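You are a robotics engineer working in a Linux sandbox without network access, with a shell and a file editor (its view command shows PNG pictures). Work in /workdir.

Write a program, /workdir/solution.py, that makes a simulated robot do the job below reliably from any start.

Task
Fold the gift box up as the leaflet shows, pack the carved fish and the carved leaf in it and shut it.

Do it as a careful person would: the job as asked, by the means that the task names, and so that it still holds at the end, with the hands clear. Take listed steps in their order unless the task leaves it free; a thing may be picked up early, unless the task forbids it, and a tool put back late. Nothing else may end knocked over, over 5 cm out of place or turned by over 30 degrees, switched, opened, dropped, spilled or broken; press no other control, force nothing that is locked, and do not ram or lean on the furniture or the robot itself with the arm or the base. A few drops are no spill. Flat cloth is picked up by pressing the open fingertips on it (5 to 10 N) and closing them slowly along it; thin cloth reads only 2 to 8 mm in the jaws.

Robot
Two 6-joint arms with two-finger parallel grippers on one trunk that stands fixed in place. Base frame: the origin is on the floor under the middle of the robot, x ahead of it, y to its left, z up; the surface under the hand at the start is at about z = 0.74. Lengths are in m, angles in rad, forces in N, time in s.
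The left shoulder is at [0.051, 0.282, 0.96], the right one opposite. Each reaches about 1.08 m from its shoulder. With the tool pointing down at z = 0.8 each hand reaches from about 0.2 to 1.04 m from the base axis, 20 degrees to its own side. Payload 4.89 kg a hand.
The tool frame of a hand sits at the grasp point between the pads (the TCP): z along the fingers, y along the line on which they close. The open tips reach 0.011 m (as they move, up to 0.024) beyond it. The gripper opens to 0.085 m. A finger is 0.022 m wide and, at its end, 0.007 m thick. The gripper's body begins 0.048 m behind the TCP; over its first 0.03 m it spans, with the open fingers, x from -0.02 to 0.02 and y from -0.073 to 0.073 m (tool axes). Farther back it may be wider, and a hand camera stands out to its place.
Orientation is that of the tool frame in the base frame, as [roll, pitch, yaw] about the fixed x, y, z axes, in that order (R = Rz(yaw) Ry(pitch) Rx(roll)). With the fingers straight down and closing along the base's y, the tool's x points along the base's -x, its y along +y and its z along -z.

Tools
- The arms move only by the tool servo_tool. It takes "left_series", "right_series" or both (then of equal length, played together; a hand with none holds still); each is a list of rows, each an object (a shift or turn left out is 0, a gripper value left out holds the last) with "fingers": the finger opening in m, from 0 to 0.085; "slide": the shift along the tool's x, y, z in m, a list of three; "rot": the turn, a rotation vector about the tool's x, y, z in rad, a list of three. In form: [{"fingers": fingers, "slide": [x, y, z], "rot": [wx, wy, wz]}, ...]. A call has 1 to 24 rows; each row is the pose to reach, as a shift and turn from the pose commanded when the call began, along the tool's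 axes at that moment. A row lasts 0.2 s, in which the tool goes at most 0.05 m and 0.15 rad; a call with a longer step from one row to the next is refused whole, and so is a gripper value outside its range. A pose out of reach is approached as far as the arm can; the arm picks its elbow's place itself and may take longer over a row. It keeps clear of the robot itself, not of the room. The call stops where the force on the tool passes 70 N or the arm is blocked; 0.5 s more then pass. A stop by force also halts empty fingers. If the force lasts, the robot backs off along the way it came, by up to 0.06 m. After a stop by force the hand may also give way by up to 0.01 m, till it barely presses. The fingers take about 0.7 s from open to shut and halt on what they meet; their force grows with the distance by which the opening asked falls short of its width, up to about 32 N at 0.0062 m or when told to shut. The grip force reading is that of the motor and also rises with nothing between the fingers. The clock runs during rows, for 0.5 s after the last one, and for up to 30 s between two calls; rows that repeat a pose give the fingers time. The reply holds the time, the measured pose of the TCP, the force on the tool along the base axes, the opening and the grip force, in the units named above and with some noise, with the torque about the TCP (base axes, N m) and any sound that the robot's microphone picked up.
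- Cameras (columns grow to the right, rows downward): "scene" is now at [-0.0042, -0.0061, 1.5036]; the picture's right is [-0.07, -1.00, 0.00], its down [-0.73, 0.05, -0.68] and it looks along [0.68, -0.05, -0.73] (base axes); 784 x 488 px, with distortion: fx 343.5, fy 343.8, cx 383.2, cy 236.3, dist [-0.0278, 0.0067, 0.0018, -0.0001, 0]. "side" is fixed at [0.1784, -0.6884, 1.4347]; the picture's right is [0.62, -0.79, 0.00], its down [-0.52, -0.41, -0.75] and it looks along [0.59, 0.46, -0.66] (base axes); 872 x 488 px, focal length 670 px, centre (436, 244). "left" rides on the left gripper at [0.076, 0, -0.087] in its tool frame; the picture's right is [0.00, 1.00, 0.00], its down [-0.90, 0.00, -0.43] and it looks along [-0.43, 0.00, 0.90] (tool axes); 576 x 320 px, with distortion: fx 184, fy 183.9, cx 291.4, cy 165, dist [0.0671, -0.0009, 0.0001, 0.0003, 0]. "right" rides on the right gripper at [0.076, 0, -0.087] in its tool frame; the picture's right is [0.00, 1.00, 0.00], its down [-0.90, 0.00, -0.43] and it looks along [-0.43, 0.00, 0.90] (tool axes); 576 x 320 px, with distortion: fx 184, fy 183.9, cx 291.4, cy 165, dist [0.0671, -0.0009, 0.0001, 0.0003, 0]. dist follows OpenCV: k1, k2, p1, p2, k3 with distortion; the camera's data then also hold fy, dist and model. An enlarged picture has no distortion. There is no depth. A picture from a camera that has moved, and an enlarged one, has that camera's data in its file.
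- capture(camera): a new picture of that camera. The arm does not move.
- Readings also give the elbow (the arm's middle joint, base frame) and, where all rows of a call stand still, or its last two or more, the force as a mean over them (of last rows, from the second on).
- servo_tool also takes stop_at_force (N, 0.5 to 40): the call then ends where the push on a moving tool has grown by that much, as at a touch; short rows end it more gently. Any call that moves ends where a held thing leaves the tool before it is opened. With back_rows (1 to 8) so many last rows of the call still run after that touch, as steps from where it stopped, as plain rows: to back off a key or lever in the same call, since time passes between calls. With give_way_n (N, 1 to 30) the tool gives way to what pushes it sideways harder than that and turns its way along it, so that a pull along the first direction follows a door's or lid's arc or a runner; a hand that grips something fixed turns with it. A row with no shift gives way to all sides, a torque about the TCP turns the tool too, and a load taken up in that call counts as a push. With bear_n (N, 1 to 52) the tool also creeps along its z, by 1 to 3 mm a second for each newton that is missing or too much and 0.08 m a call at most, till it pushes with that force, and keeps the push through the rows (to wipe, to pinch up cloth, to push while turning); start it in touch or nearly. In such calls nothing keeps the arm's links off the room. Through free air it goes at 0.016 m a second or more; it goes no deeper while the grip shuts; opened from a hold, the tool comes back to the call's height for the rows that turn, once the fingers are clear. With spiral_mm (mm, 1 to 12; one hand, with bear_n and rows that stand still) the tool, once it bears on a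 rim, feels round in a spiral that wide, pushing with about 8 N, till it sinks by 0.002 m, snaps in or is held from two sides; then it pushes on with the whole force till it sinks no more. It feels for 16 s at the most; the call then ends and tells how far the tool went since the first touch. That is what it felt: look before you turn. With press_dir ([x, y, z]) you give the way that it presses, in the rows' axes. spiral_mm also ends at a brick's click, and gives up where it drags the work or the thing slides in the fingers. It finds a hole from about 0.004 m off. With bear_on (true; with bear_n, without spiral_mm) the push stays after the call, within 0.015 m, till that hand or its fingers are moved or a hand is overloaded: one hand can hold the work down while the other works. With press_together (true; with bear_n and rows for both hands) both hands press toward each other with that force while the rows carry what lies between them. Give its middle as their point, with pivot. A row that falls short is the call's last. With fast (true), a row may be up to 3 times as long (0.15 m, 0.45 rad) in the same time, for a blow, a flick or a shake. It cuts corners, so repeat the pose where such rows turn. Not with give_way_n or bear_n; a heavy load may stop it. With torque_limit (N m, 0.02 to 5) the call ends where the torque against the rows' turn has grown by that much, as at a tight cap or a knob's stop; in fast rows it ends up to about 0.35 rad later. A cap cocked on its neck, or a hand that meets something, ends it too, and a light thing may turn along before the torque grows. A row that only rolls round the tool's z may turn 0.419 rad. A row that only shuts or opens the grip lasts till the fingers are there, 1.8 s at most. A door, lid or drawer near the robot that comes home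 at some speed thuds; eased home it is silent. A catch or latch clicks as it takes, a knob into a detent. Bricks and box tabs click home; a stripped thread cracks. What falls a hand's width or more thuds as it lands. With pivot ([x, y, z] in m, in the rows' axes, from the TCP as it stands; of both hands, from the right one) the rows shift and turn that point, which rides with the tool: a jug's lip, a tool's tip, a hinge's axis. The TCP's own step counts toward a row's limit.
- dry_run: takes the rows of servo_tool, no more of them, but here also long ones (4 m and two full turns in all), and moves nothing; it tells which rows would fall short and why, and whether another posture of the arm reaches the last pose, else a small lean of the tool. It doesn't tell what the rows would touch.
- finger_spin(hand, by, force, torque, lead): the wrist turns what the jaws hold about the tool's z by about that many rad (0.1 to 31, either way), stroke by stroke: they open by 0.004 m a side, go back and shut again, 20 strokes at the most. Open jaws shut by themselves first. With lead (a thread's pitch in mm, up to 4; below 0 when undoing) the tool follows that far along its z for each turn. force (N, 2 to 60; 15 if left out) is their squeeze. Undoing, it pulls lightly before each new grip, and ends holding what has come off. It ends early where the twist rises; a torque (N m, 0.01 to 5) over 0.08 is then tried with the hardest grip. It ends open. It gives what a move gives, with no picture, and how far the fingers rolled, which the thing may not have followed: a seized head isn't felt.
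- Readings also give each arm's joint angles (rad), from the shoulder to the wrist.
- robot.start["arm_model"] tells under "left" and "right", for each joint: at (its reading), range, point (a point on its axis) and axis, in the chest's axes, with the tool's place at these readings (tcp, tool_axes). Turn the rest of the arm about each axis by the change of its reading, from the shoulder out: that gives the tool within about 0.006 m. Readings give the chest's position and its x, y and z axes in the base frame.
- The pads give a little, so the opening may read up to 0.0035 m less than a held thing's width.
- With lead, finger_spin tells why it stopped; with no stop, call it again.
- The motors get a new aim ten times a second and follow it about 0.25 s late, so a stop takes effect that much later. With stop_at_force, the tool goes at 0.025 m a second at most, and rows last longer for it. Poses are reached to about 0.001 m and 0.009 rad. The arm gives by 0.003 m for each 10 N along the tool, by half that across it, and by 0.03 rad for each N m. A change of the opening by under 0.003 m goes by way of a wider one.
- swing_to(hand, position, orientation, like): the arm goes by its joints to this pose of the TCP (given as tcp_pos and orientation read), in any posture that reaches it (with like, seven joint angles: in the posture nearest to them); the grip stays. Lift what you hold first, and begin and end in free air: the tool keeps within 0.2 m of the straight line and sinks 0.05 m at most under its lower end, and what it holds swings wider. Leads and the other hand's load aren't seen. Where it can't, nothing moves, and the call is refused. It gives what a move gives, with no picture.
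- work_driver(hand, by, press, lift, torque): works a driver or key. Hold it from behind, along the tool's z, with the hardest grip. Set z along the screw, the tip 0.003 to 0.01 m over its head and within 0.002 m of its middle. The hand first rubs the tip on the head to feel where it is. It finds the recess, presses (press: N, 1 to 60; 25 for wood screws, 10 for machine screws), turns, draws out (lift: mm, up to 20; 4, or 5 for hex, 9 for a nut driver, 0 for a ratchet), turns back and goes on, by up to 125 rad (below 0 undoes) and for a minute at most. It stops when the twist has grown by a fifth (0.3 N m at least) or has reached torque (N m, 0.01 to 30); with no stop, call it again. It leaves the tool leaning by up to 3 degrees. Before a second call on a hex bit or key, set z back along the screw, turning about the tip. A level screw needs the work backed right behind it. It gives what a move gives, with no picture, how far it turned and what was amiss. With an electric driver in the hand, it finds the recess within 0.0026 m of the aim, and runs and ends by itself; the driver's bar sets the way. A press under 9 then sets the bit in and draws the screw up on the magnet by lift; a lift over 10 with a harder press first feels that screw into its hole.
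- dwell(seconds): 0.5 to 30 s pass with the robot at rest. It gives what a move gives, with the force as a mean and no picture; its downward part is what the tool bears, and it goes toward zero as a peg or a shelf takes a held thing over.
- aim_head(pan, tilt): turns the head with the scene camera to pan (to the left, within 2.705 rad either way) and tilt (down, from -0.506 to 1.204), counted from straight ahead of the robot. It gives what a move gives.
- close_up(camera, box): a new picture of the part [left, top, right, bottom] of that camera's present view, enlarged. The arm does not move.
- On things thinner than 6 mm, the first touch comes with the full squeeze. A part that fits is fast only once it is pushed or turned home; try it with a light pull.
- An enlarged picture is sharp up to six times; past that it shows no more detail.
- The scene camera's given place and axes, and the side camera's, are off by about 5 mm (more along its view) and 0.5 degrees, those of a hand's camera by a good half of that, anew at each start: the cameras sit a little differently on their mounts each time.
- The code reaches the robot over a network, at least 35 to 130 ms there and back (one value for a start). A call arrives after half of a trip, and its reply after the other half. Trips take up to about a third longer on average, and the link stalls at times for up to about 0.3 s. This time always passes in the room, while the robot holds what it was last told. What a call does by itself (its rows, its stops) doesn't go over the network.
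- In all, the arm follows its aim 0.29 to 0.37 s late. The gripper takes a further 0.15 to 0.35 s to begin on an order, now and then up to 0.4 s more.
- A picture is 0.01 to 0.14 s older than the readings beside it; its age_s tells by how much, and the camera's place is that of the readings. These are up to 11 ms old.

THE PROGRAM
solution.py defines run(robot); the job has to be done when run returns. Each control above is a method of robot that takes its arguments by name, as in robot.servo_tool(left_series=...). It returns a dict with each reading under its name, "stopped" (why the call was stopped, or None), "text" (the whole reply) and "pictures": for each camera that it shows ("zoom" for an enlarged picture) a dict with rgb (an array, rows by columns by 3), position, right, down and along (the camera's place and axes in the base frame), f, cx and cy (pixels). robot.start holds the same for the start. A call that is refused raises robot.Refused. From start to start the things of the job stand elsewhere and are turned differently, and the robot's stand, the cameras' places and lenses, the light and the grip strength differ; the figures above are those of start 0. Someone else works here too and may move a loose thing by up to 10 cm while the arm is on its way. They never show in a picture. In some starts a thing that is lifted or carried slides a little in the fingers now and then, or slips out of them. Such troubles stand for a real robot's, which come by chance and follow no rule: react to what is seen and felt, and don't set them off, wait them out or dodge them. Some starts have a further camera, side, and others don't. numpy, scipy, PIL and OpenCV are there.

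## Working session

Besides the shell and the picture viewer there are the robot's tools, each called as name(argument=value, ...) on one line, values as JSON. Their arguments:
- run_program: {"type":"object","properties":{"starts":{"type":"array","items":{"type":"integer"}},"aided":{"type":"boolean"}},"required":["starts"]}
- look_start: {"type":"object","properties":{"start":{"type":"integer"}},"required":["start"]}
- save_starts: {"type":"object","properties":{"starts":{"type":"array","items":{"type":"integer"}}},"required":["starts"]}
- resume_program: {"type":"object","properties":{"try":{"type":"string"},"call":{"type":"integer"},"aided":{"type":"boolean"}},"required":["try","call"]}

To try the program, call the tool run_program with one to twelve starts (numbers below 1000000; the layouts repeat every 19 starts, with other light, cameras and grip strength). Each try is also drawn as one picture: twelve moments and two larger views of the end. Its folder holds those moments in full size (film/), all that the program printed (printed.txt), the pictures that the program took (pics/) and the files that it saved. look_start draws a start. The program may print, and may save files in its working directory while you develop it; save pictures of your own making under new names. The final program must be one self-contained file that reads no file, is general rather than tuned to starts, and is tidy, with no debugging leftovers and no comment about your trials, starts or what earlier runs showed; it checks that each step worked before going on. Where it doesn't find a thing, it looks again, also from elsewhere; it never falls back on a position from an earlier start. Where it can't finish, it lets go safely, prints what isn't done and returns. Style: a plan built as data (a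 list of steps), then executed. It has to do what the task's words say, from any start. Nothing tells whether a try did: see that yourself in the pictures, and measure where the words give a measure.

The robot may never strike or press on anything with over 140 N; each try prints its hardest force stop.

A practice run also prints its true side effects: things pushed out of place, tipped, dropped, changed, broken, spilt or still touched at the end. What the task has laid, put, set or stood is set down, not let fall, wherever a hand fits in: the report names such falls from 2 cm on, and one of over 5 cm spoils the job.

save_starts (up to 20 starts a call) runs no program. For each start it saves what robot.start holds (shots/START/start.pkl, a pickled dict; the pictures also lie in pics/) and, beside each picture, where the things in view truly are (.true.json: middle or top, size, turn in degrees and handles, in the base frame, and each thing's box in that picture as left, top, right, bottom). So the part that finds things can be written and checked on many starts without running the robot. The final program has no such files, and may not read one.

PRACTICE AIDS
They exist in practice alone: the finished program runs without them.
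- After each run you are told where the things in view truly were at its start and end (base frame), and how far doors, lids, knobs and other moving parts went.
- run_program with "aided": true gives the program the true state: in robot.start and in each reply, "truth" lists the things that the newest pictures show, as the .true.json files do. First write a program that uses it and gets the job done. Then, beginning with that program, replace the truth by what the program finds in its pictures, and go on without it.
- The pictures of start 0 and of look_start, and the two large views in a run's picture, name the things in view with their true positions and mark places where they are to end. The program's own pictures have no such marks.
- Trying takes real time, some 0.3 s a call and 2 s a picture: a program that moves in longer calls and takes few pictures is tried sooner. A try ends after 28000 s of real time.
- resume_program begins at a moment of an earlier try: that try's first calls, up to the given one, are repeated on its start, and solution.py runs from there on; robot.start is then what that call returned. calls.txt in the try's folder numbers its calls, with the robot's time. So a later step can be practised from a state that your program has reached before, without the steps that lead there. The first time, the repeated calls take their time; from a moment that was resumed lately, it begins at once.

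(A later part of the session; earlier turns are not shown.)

View /workdir/pics/a.png

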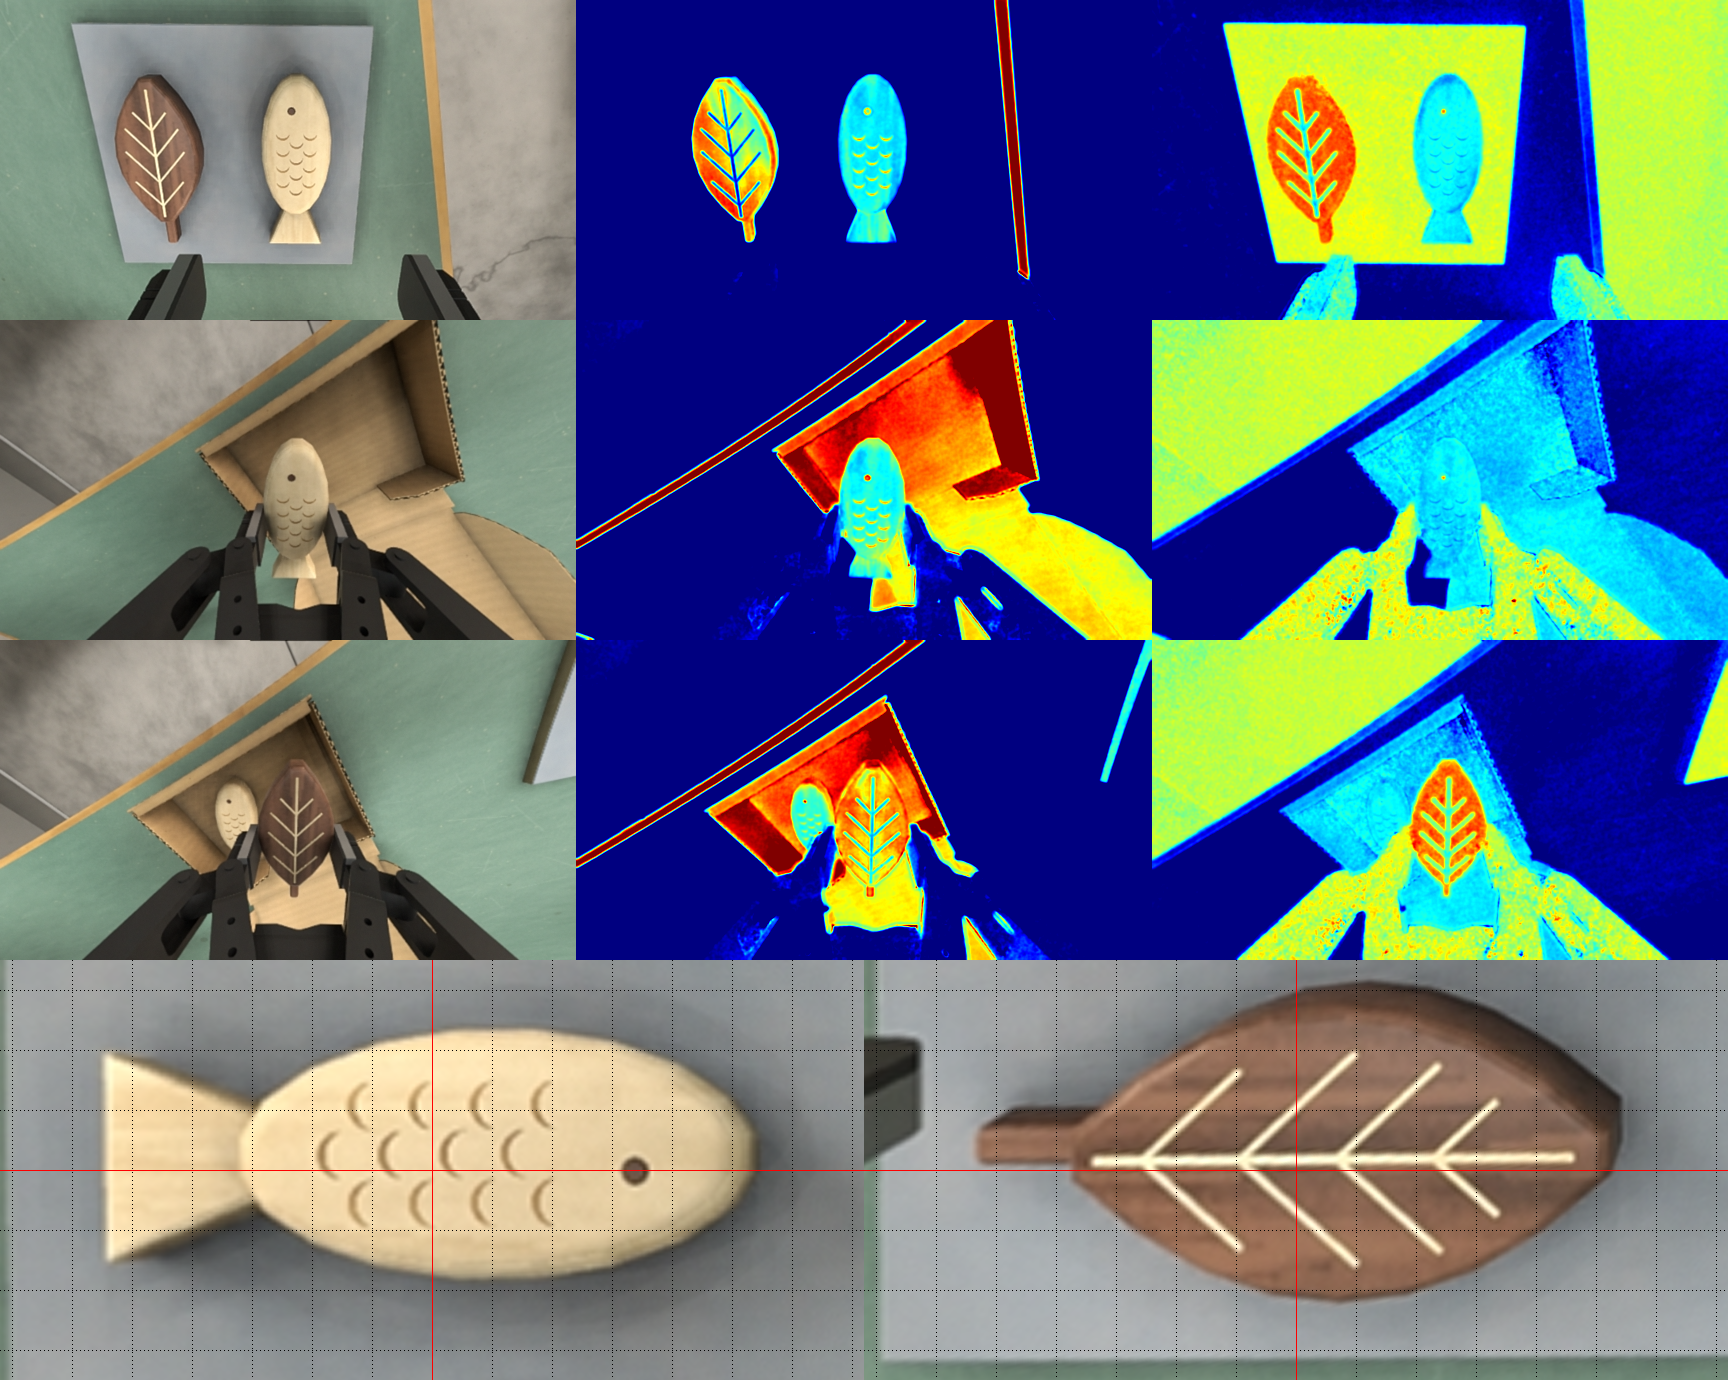

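```bash
cd /workdir && grep -v '^\[.*== ' runs/021_start18/log.txt | cut -c1-150 | head -50; grep -v '^\[.*== ' runs/028_start18/log.txt | cut -c1-190 | head -16; grep -v '^\[.*== ' runs/032_start18/log.txt | cut -c1-200
```

```text
[83 182s] rim: r tip[ 29.8 -61.4  47.5] F[ 0.9 -2.4 17.4] g0.2 box[-1  1  1] 0/0 LS89 RS89 LFE91 RFE91 LBE92 RBE93 FW91 WT84 IW96
FAILED hold Traceback (most recent call last):
  File "solution.py", line 518, in run
    try: f(job,*args)
         ~^^^^^^^^^^^
  File "solution.py", line 248, in hold_floor
    raise StepFailed("the floor of the box is not held down")
<run_path>.StepFailed: the floor of the box is not held down

[88 192s] failed: l tip[-18.7  -5.1   8. ] F[-0.3 -1.8  7.9] g0.4 r tip[129.7   0.2  99.1] F[0.  0.1 0. ] g0.2 box[-1  1  1] 0/0 LS89 RS89 LFE90 RFE90
resync left
[89 194s] gripped: r tip[ 39.1 -64.   22.6] F[-0.   0.1  0. ] g9.7 box[ 0 -1  2] 0/0 
[95 204s] upright: l tip[-104.2   63.6  116.3] F[ 0.8  0.8 -0.7] g23.5 box[-1 -1  4] 1/1 BW79 LID9 LW4
[97 208s] pinched: l tip[-62.3  73.5 145.5] F[ 0.9  0.2 -0.1] g2.6 box[0 0 3] 0/0 BW82 LID8
[104 217s] seated: l tip[-62.3  73.5 144.3] F[0.2 0.4 2.8] g3.2 box[0 0 1] 0/0 BW81 LID8
[106 224s] pushed: l tip[-70.1  73.5 136.1] F[ 0.8 -0.2  2.6] g3.4 r tip[ -0.1  47.7 160.1] F[-0.1  1.   5.4] g0.0 box[-2 -3  1] -1/0 BW79 LID11 FLAP115
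[107 225s] free: l tip[-70.3  73.8 136.2] F[0.1 1.2 3.5] g3.4 r tip[  0.1  46.9 209.6] F[ 0.6 -0.2 -0.4] g0.0 box[-1 -2  1] -1/0 BW79 LID11 FLAP59
[112 232s] pinched: l tip[-62.6  73.8 144. ] F[-0.1  0.6  3.3] g3.0 r tip[ 93.   74.2 115.2] F[-0.3 -0.3 -0.4] g2.7 box[ 0 -1  1] 0/0 BW79 LID11 FLAP59
[113 236s] turned: l tip[-62.1  73.8 144. ] F[1.3 0.9 3.1] g3.0 r tip[ 82.7  62.6 115.8] F[-1.9 -1.1 -0.1] g3.0 box[ 0 -2  2] 0/0 BW79 LID11 FLAP59 RW87
[118 243s] pinched: l tip[-93.3  73.7 116. ] F[ 0.1  0.1 -0.1] g2.9 r tip[ 89.8  66.  116. ] F[-0.4 -0.   0.7] g2.7 box[ 0 -2  2] 0/0 BW79 LID11 FLAP59 RW47
[119 246s] turned: l tip[-82.4  63.1 116.7] F[-0.7 -0.4  0.5] g3.1 r tip[ 90.5  66.  116.5] F[0.5 0.7 0.5] g2.7 box[ 1 -1  2] 0/0 BW80 LID10 FLAP58 LW87 RW47
[125 256s] gripped: l tip[-38.5 -64.2  23.5] F[0.  0.3 0.1] g9.5 box[-1 -1  2] 0/0 BW80 LID10 FLAP58 RW47
[133 270s] rim: l tip[ 34.4 -57.4  46.2] F[-2.  -2.8  9. ] g0.0 box[ 0 -1  1] 0/0 BW36 FLAP58 LW43 RW43
[136 275s] upright: r tip[ 50.1  73.6 146.2] F[-0.3  0.9 -1.4] g57.9 box[ 0 -1  2] 0/0 BW83 LID7 FLAP58 LW43 RW43
[137 278s] 60: r tip[ 50.1  17.7 133.8] F[0.4 1.4 0.8] g57.9 box[ 0 -1  2] 0/0 BW91 LID28 FLAP58 LW43 RW46
   >> 138 ['heard: thud']
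[135 274s] gripped: l tip[-346.6    2.3   11. ] F[-0.1 -0.2  0.4] g41.7 box[-1 -1  1] 0/0 BW36 FLAP58 LW43 RW43
[136 280s] carried: l tip[38.   3.1 78.6] F[ 0.3 -0.1 -0.3] g41.7 box[-1 -1  1] 0/0 BW36 RW43
[138 282s] down: l tip[38.   3.5  5.3] F[ 0.  -0.2 -0. ] g41.7 box[ 0 -1  1] 0/0 BW36 LW43 RW43
[140 285s] placed: l tip[38.3  2.8 92.1] F[-0.3  0.9 -0.2] g50.4 box[ 0 -1  1] 0/0 BW36 LW43 RW43
[145 293s] gripped: l tip[-326.    84.8   11.9] F[ 0.1 -0.1 -0.1] g49.9 box[ 0 -1  1] 0/0 BW36 FLAP58 LW43 RW43
[146 299s] carried: l tip[-35.    3.8  79.7] F[ 0.1  0.2 -0.3] g49.9 box[ 0 -1  1] 0/0 BW36 LW43 RW43
[148 301s] down: l tip[-35.9   3.6   6.9] F[-0.1  0.1 -0.5] g49.9 box[ 0 -1  1] 0/0 BW36 LW43 RW43
[150 304s] placed: l tip[-36.    3.2  94.9] F[ 0.2 -0.  -0.3] g58.9 box[ 0 -1  1] 0/0 BW36 LW43 RW43
[156 308s] rim: l tip[ 36.4 -54.4  50. ] F[-1.7 -1.6 14.5] g0.2 box[ 0 -1  1] 0/0 BW36 FLAP58 RW43
[158 315s] 56: r tip[ 49.4   2.8 143.5] F[-0.   1.2 -0. ] g57.6 box[ 0 -1  3] 0/2 BW91 LID31 FLAP58 LW43 RW43
[159 317s] over: r tip[ 49.7 -11.9 156.9] F[0.2 0.5 0.6] g58.0 box[ 0 -1  1] 0/0 BW91 LID31 FLAP58 LW43 RW43
[160 320s] on top: r tip[ 53.5 -13.4 151. ] F[ 1.  -1.   3.2] g58.0 box[ 0 -1  1] 0/0 BW86 LID35 FLAP61 LW43 RW49
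[162 324s] both: l tip[-78.6   0.5 139.3] F[-0.3 -0.4  2.3] g58.9 r tip[ 78.2   1.5 137.7] F[0.  0.4 0.1] g58.0 box[0 0 1] 0/0 LID37 FLAP61 LW47 RW49
[163 327s] squeezed: l tip[-55.3  -1.2 135.6] F[-7.7 -0.2  1.8] g59.8 r tip[ 56.3  -1.  134.6] F[ 7.7  0.2 -0.4] g59.3 box[-1  2  1] -2/0 LID36 FLAP59 LW98 RW92
[164 329s] 42: l tip[-55.5 -21.2 115.8] F[-6.7 -0.6  1.1] g59.8 r tip[ 55.4 -21.1 115.4] F[ 7.7 -0.6  1.9] g59.3 box[-1  3  1] -2/0 LID47 FLAP59 LW101 RW93
[165 331s] 24: l tip[-54.8 -37.9  83.7] F[-6.8  0.3 -0.2] g59.8 r tip[ 54.9 -37.7  84. ] F[7.2 0.1 2.5] g59.3 box[-1  4  2] -2/0 LID65 FLAP59 LW106 RW93
[166 333s] free: l tip[-122.6  -39.2  153.2] F[-0.4  0.8 -0.2] g58.5 r tip[123.2 -37.4 152. ] F[-0.8 -0.8  0.9] g57.8 box[1 3 1] -1/0 LID64 FLAP58 LW87 RW87
[169 339s] backed: l tip[   0.2 -121.5   54.7] F[0.5 0.5 0. ] g0.0 r tip[-0.2 34.  59.7] F[ 0.1 -0.2 -0.1] g85.2 box[ 1 -9  1] -1/0 BW91 LID64 FLAP58 LW87 RW87
[170 343s] tucked: l tip[  1.2 -63.8  52.4] F[ 1.1 -5.  -0.1] g0.0 r tip[-0.2 35.5 63.5] F[-1.4  5.2  6.3] g86.1 box[1 2 1] -1/0 BW88 LID61 FLAP78 LW87 RW87
[173 345s] 11: l tip[  0.7 -62.9  53.9] F[ 0.  -3.5 -0.3] g0.0 r tip[-0.7 29.4 52. ] F[-0.1  2.2  5.1] g86.2 box[1 2 1] -1/0 BW91 LID75 FLAP104 LW87 RW87
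[175 349s] shut: l tip[  -0.1 -109.7   97.8] F[-0.1 -0.  -0. ] g0.0 r tip[-0.2 25.9 42. ] F[0.6 0.7 3. ] g86.2 box[1 0 1] -1/0 BW91 LID89 FLAP92 LW87 RW87
[176 351s] free: l tip[   0.2 -110.4   97.6] F[-0.3 -0.2  0.1] g0.0 r tip[  0.2  36.8 114. ] F[ 0.3 -0.5  0.3] g85.1 box[1 0 1] -1/0 BW91 LID89 FLAP92 LW87 RW87
[178 361s] dwell: box[1 0 1] -1/0 BW91 LID89 FLAP92 LW87 RW87
[178 361s] end: box[1 0 1] -1/0 BW91 LID89 FLAP92 LW87 RW87
```

```bash
cd /workdir && cat runs/*/log.txt runs/*/printed.txt 2>/dev/null | grep -i -o -E "(stopped|fell short|falls short|heard|touch)[^']{0,200}" | sed -E 's/[0-9.]+/N/g' | sort | uniq -c | sort -rn | head -20; grep -v '^\[.*== ' runs/020_start18/log.txt | cut -c1-150 | head -50; for r in 019 018 017; do grep -E 'swept|pinched|flat|edge|hold' runs/${r}*/log.txt | cut -c1-150; done | head -30
```

```text
      5 stopped in row N (right hand): the held thing left the tool; the commanded pose is now the measured one
      4 stopped in row N (right hand): the force on the tool changed by as much as was asked; the commanded pose now lies on the row
      4 stopped
      3 stopped: stopped in row N (right hand): the held thing left the tool; the commanded pose is now the measured one
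      3 stopped: " + selfNreply["stopped"])
      2 stopped in row N (left hand): the force on the tool changed by as much as was asked; the commanded pose now lies on the row
      1 stopped in row N (left hand): the held thing left the tool; the commanded pose is now the measured one
      1 heard: thud, thud
      1 heard: thud
      1 heard: click, click
   >> 69 ['stopped in row 20 (right hand): the held thing left the tool; the commanded pose is now the measured one']
[70 164s] down: r tip[ 15.1 -68.1  10. ] F[-1.8  2.3  3.1] g26.7 box[-1  0  1] 1/0 LS92 RS90 LFE90 RFE90 LBE92 RBE93 FW89 WT98 IW55
[71 166s] shut: r tip[ 15.6 -58.6   9.7] F[-0.3  1.1  2.2] g22.4 box[ 0 -2  1] 0/0 LS91 RS89 LFE90 RFE90 LBE92 RBE93 FW89 WT93 IW68
[72 168s] lean 6: r tip[ 15.  -59.9  10.3] F[0.5 1.3 3.4] g18.9 box[ 0 -1  1] 0/0 LS90 RS89 LFE90 RFE90 LBE92 RBE93 FW88 WT83 IW82
[73 170s] lean 12: r tip[ 15.4 -61.1  10.6] F[-0.2  0.7  3.3] g16.0 box[ 0 -1  1] 0/0 LS90 RS89 LFE90 RFE90 LBE92 RBE93 FW89 WT76 IW94
[74 171s] lean 6: r tip[ 15.3 -61.5  11.3] F[-0.4  3.   4.8] g15.7 box[ 0 -1  1] 0/0 LS90 RS89 LFE90 RFE90 LBE92 RBE93 FW89 WT75 IW95
[75 172s] lean 0: r tip[ 15.2 -62.3  11.2] F[0.3 0.6 6.9] g14.8 box[ 0 -1  1] 0/0 LS88 RS88 LFE90 RFE90 LBE92 RBE93 FW89 WT74 IW98
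[76 174s] lean -5: r tip[ 14.9 -63.3  10.6] F[ 0.3 -2.2  5.4] g11.2 box[-1  1  1] 0/0 LS88 RS88 LFE90 RFE90 LBE92 RBE93 FW91 WT74 IW106
[77 176s] lean 0: r tip[ 14.8 -62.8  10.4] F[-0.1  1.   2.5] g9.3 box[-1  1  1] 0/0 LS88 RS88 LFE90 RFE90 LBE92 RBE93 FW90 WT75 IW105
   >> 78 ['heard: click, click']
[79 179s] up: box[-1  1  1] 0/0 LS89 RS89 LFE90 RFE90 LBE92 RBE93 FW89 WT80 IW98
[81 179s] end: box[-1  1  1] 0/0 LS89 RS89 LFE90 RFE90 LBE92 RBE93 FW89 WT80 IW98
[49 120s] swept: r tip[ 72.2 -41.4  18.1] F[-0.2 -0.5  0.3] g36.5 box[1 1 1] 1/0 LS83 RS88 LFE89 RFE134 LBE92 RBE93
[50 122s] pinched: r tip[ 80.5 -41.7  18.2] F[ 0.2 -0.   0.2] g17.7 box[1 1 1] 1/0 LS83 RS89 LFE89 RFE155 LBE92 RBE93
[55 133s] hold: l tip[-10.5  25.7   4. ] F[-2.4 -7.7 30.8] g0.4 box[-1 -1  1] 1/0 LS83 RS86 LFE89 RFE84 LBE92 RBE93
[56 135s] hold: l tip[-10.4  25.7   3.8] F[-0.2 -0.4 29.4] g0.4 box[-1 -1  1] 1/0 LS83 RS86 LFE89 RFE84 LBE92 RBE93
[56 135s] == 17 hold done (21): box[-1 -1  1] 1/0 LS83 RS86 LFE89 RFE84 LBE92 RBE93
[29 73s] swept: l tip[-71.7  43.   17.8] F[0.2 0.1 0.3] g36.0 box[2 1 1] 0/0 LS85 RS85 LFE-40 RFE-38 LBE136 RBE-38
[30 75s] pinched: l tip[-82.2  42.6  17.8] F[-2.6  0.3 -0.3] g7.5 box[2 1 1] 0/0 LS90 RS85 LFE-39 RFE-38 LBE172 RBE-38
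[34 85s] swept: l tip[-72.2 -41.3  18.5] F[ 0.4 -0.1  0.4] g35.5 box[2 1 1] 0/0 LS87 RS85 LFE138 RFE-38 LBE92 RBE-38
[35 88s] pinched: l tip[-81.1 -41.9  18.1] F[ 0.2  0.1 -0.1] g14.5 box[2 1 1] 0/0 LS86 RS85 LFE162 RFE-38 LBE92 RBE-38
[39 98s] hold: l tip[-39.3   0.6   1.7] F[ -2.7 -11.   34.2] g0.2 box[2 1 1] 0/0 LS83 RS85 LFE89 RFE-38 LBE92 RBE-38
[40 99s] hold: l tip[-39.4   0.6   1.8] F[ 2.8  0.9 32. ] g0.2 box[2 1 1] 0/0 LS83 RS85 LFE89 RFE-38 LBE92 RBE-38
[40 99s] == 11 hold done (46): box[2 1 1] 0/0 LS83 RS85 LFE89 RFE-38 LBE92 RBE-38
[44 108s] swept: r tip[72.2 42.2 18. ] F[-0.2  0.4  0.3] g36.1 box[2 1 1] 0/0 LS83 RS89 LFE89 RFE-38 LBE92 RBE136
[45 110s] pinched: r tip[83.9 42.9 18.4] F[7.8 2.7 1.2] g7.5 box[1 1 1] 1/0 LS83 RS92 LFE89 RFE-38 LBE92 RBE172
[49 120s] swept: r tip[ 72.  -41.2  18. ] F[-0.3 -0.2  0.1] g36.3 box[1 1 1] 1/0 LS83 RS88 LFE89 RFE134 LBE92 RBE93
[13 28s] edge: r tip[130.1   0.8  -0.3] F[17.7 -1.4  4.5] g0.0 box[-1  0  1] 0/0 
[16 38s] flat: r tip[45.8  0.7 15.4] F[ 7.9 -4.6 22.1] g0.0 box[-2  0  1] 0/0 RS161 RFE-79 RBE-79
[19 44s] hold: r tip[39.4  0.8  2. ] F[ 1.2 -8.5 36.7] g0.0 box[-2  0  1] 0/0 RS85 RFE-38 RBE-38
[20 45s] hold: r tip[39.5  0.8  2. ] F[-0.5 -3.8 35.4] g0.0 box[-2  0  1] 0/0 RS85 RFE-38 RBE-38
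[20 45s] == 5 hold done (30): box[-2  0  1] 0/0 RS85 RFE-38 RBE-38
[23 52s] edge: l tip[-130.3    0.6   -0.3] F[-18.8  -0.9   5.3] g0.0 box[1 1 1] 0/0 RS85 RFE-38 RBE-38
[26 61s] flat: l tip[-45.5   0.9  14.4] F[-12.3  -9.6  34.3] g0.0 box[2 1 1] 0/0 LS162 RS85 LFE-79 RFE-38 LBE-79 RBE-38
[29 70s] swept: l tip[-89.4  49.2  19.7] F[0.3 0.5 0.5] g61.0 box[2 1 1] 0/0 LS86 RS85 LFE-40 RFE-38 LBE136 RBE-38
[31 74s] pinched: l tip[-82.9  43.1  17.5] F[4.5 0.4 0.1] g7.3 box[2 1 1] 0/0 LS89 RS85 LFE-39 RFE-38 LBE172 RBE-38
[35 83s] swept: l tip[-89.9 -47.1  20.1] F[ 0.2 -0.7  0.1] g60.3 box[2 1 1] 0/0 LS85 RS85 LFE137 RFE-38 LBE92 RBE-38
[37 86s] pinched: l tip[-80.7 -41.3  18. ] F[-0.1 -0.6  0.3] g14.5 box[2 1 1] 0/0 LS87 RS85 LFE162 RFE-38 LBE92 RBE-38
[41 95s] hold: l tip[-24.2  20.2   1.8] F[ -2.2 -10.4  32.4] g0.1 box[2 1 1] 0/0 LS80 RS85 LFE88 RFE-38 LBE92 RBE-38
[42 96s] hold: l tip[-24.2  20.1   1.8] F[-0.2 -1.7 31.2] g0.1 box[2 1 1] 0/0 LS80 RS85 LFE88 RFE-38 LBE92 RBE-38
[42 96s] == 11 hold done (94): box[2 1 1] 0/0 LS80 RS85 LFE88 RFE-38 LBE92 RBE-38
[46 105s] swept: r tip[88.8 48.5 20.1] F[0.2 0.4 0.2] g60.4 box[2 1 1] 0/0 LS80 RS86 LFE88 RFE-38 LBE92 RBE133
```

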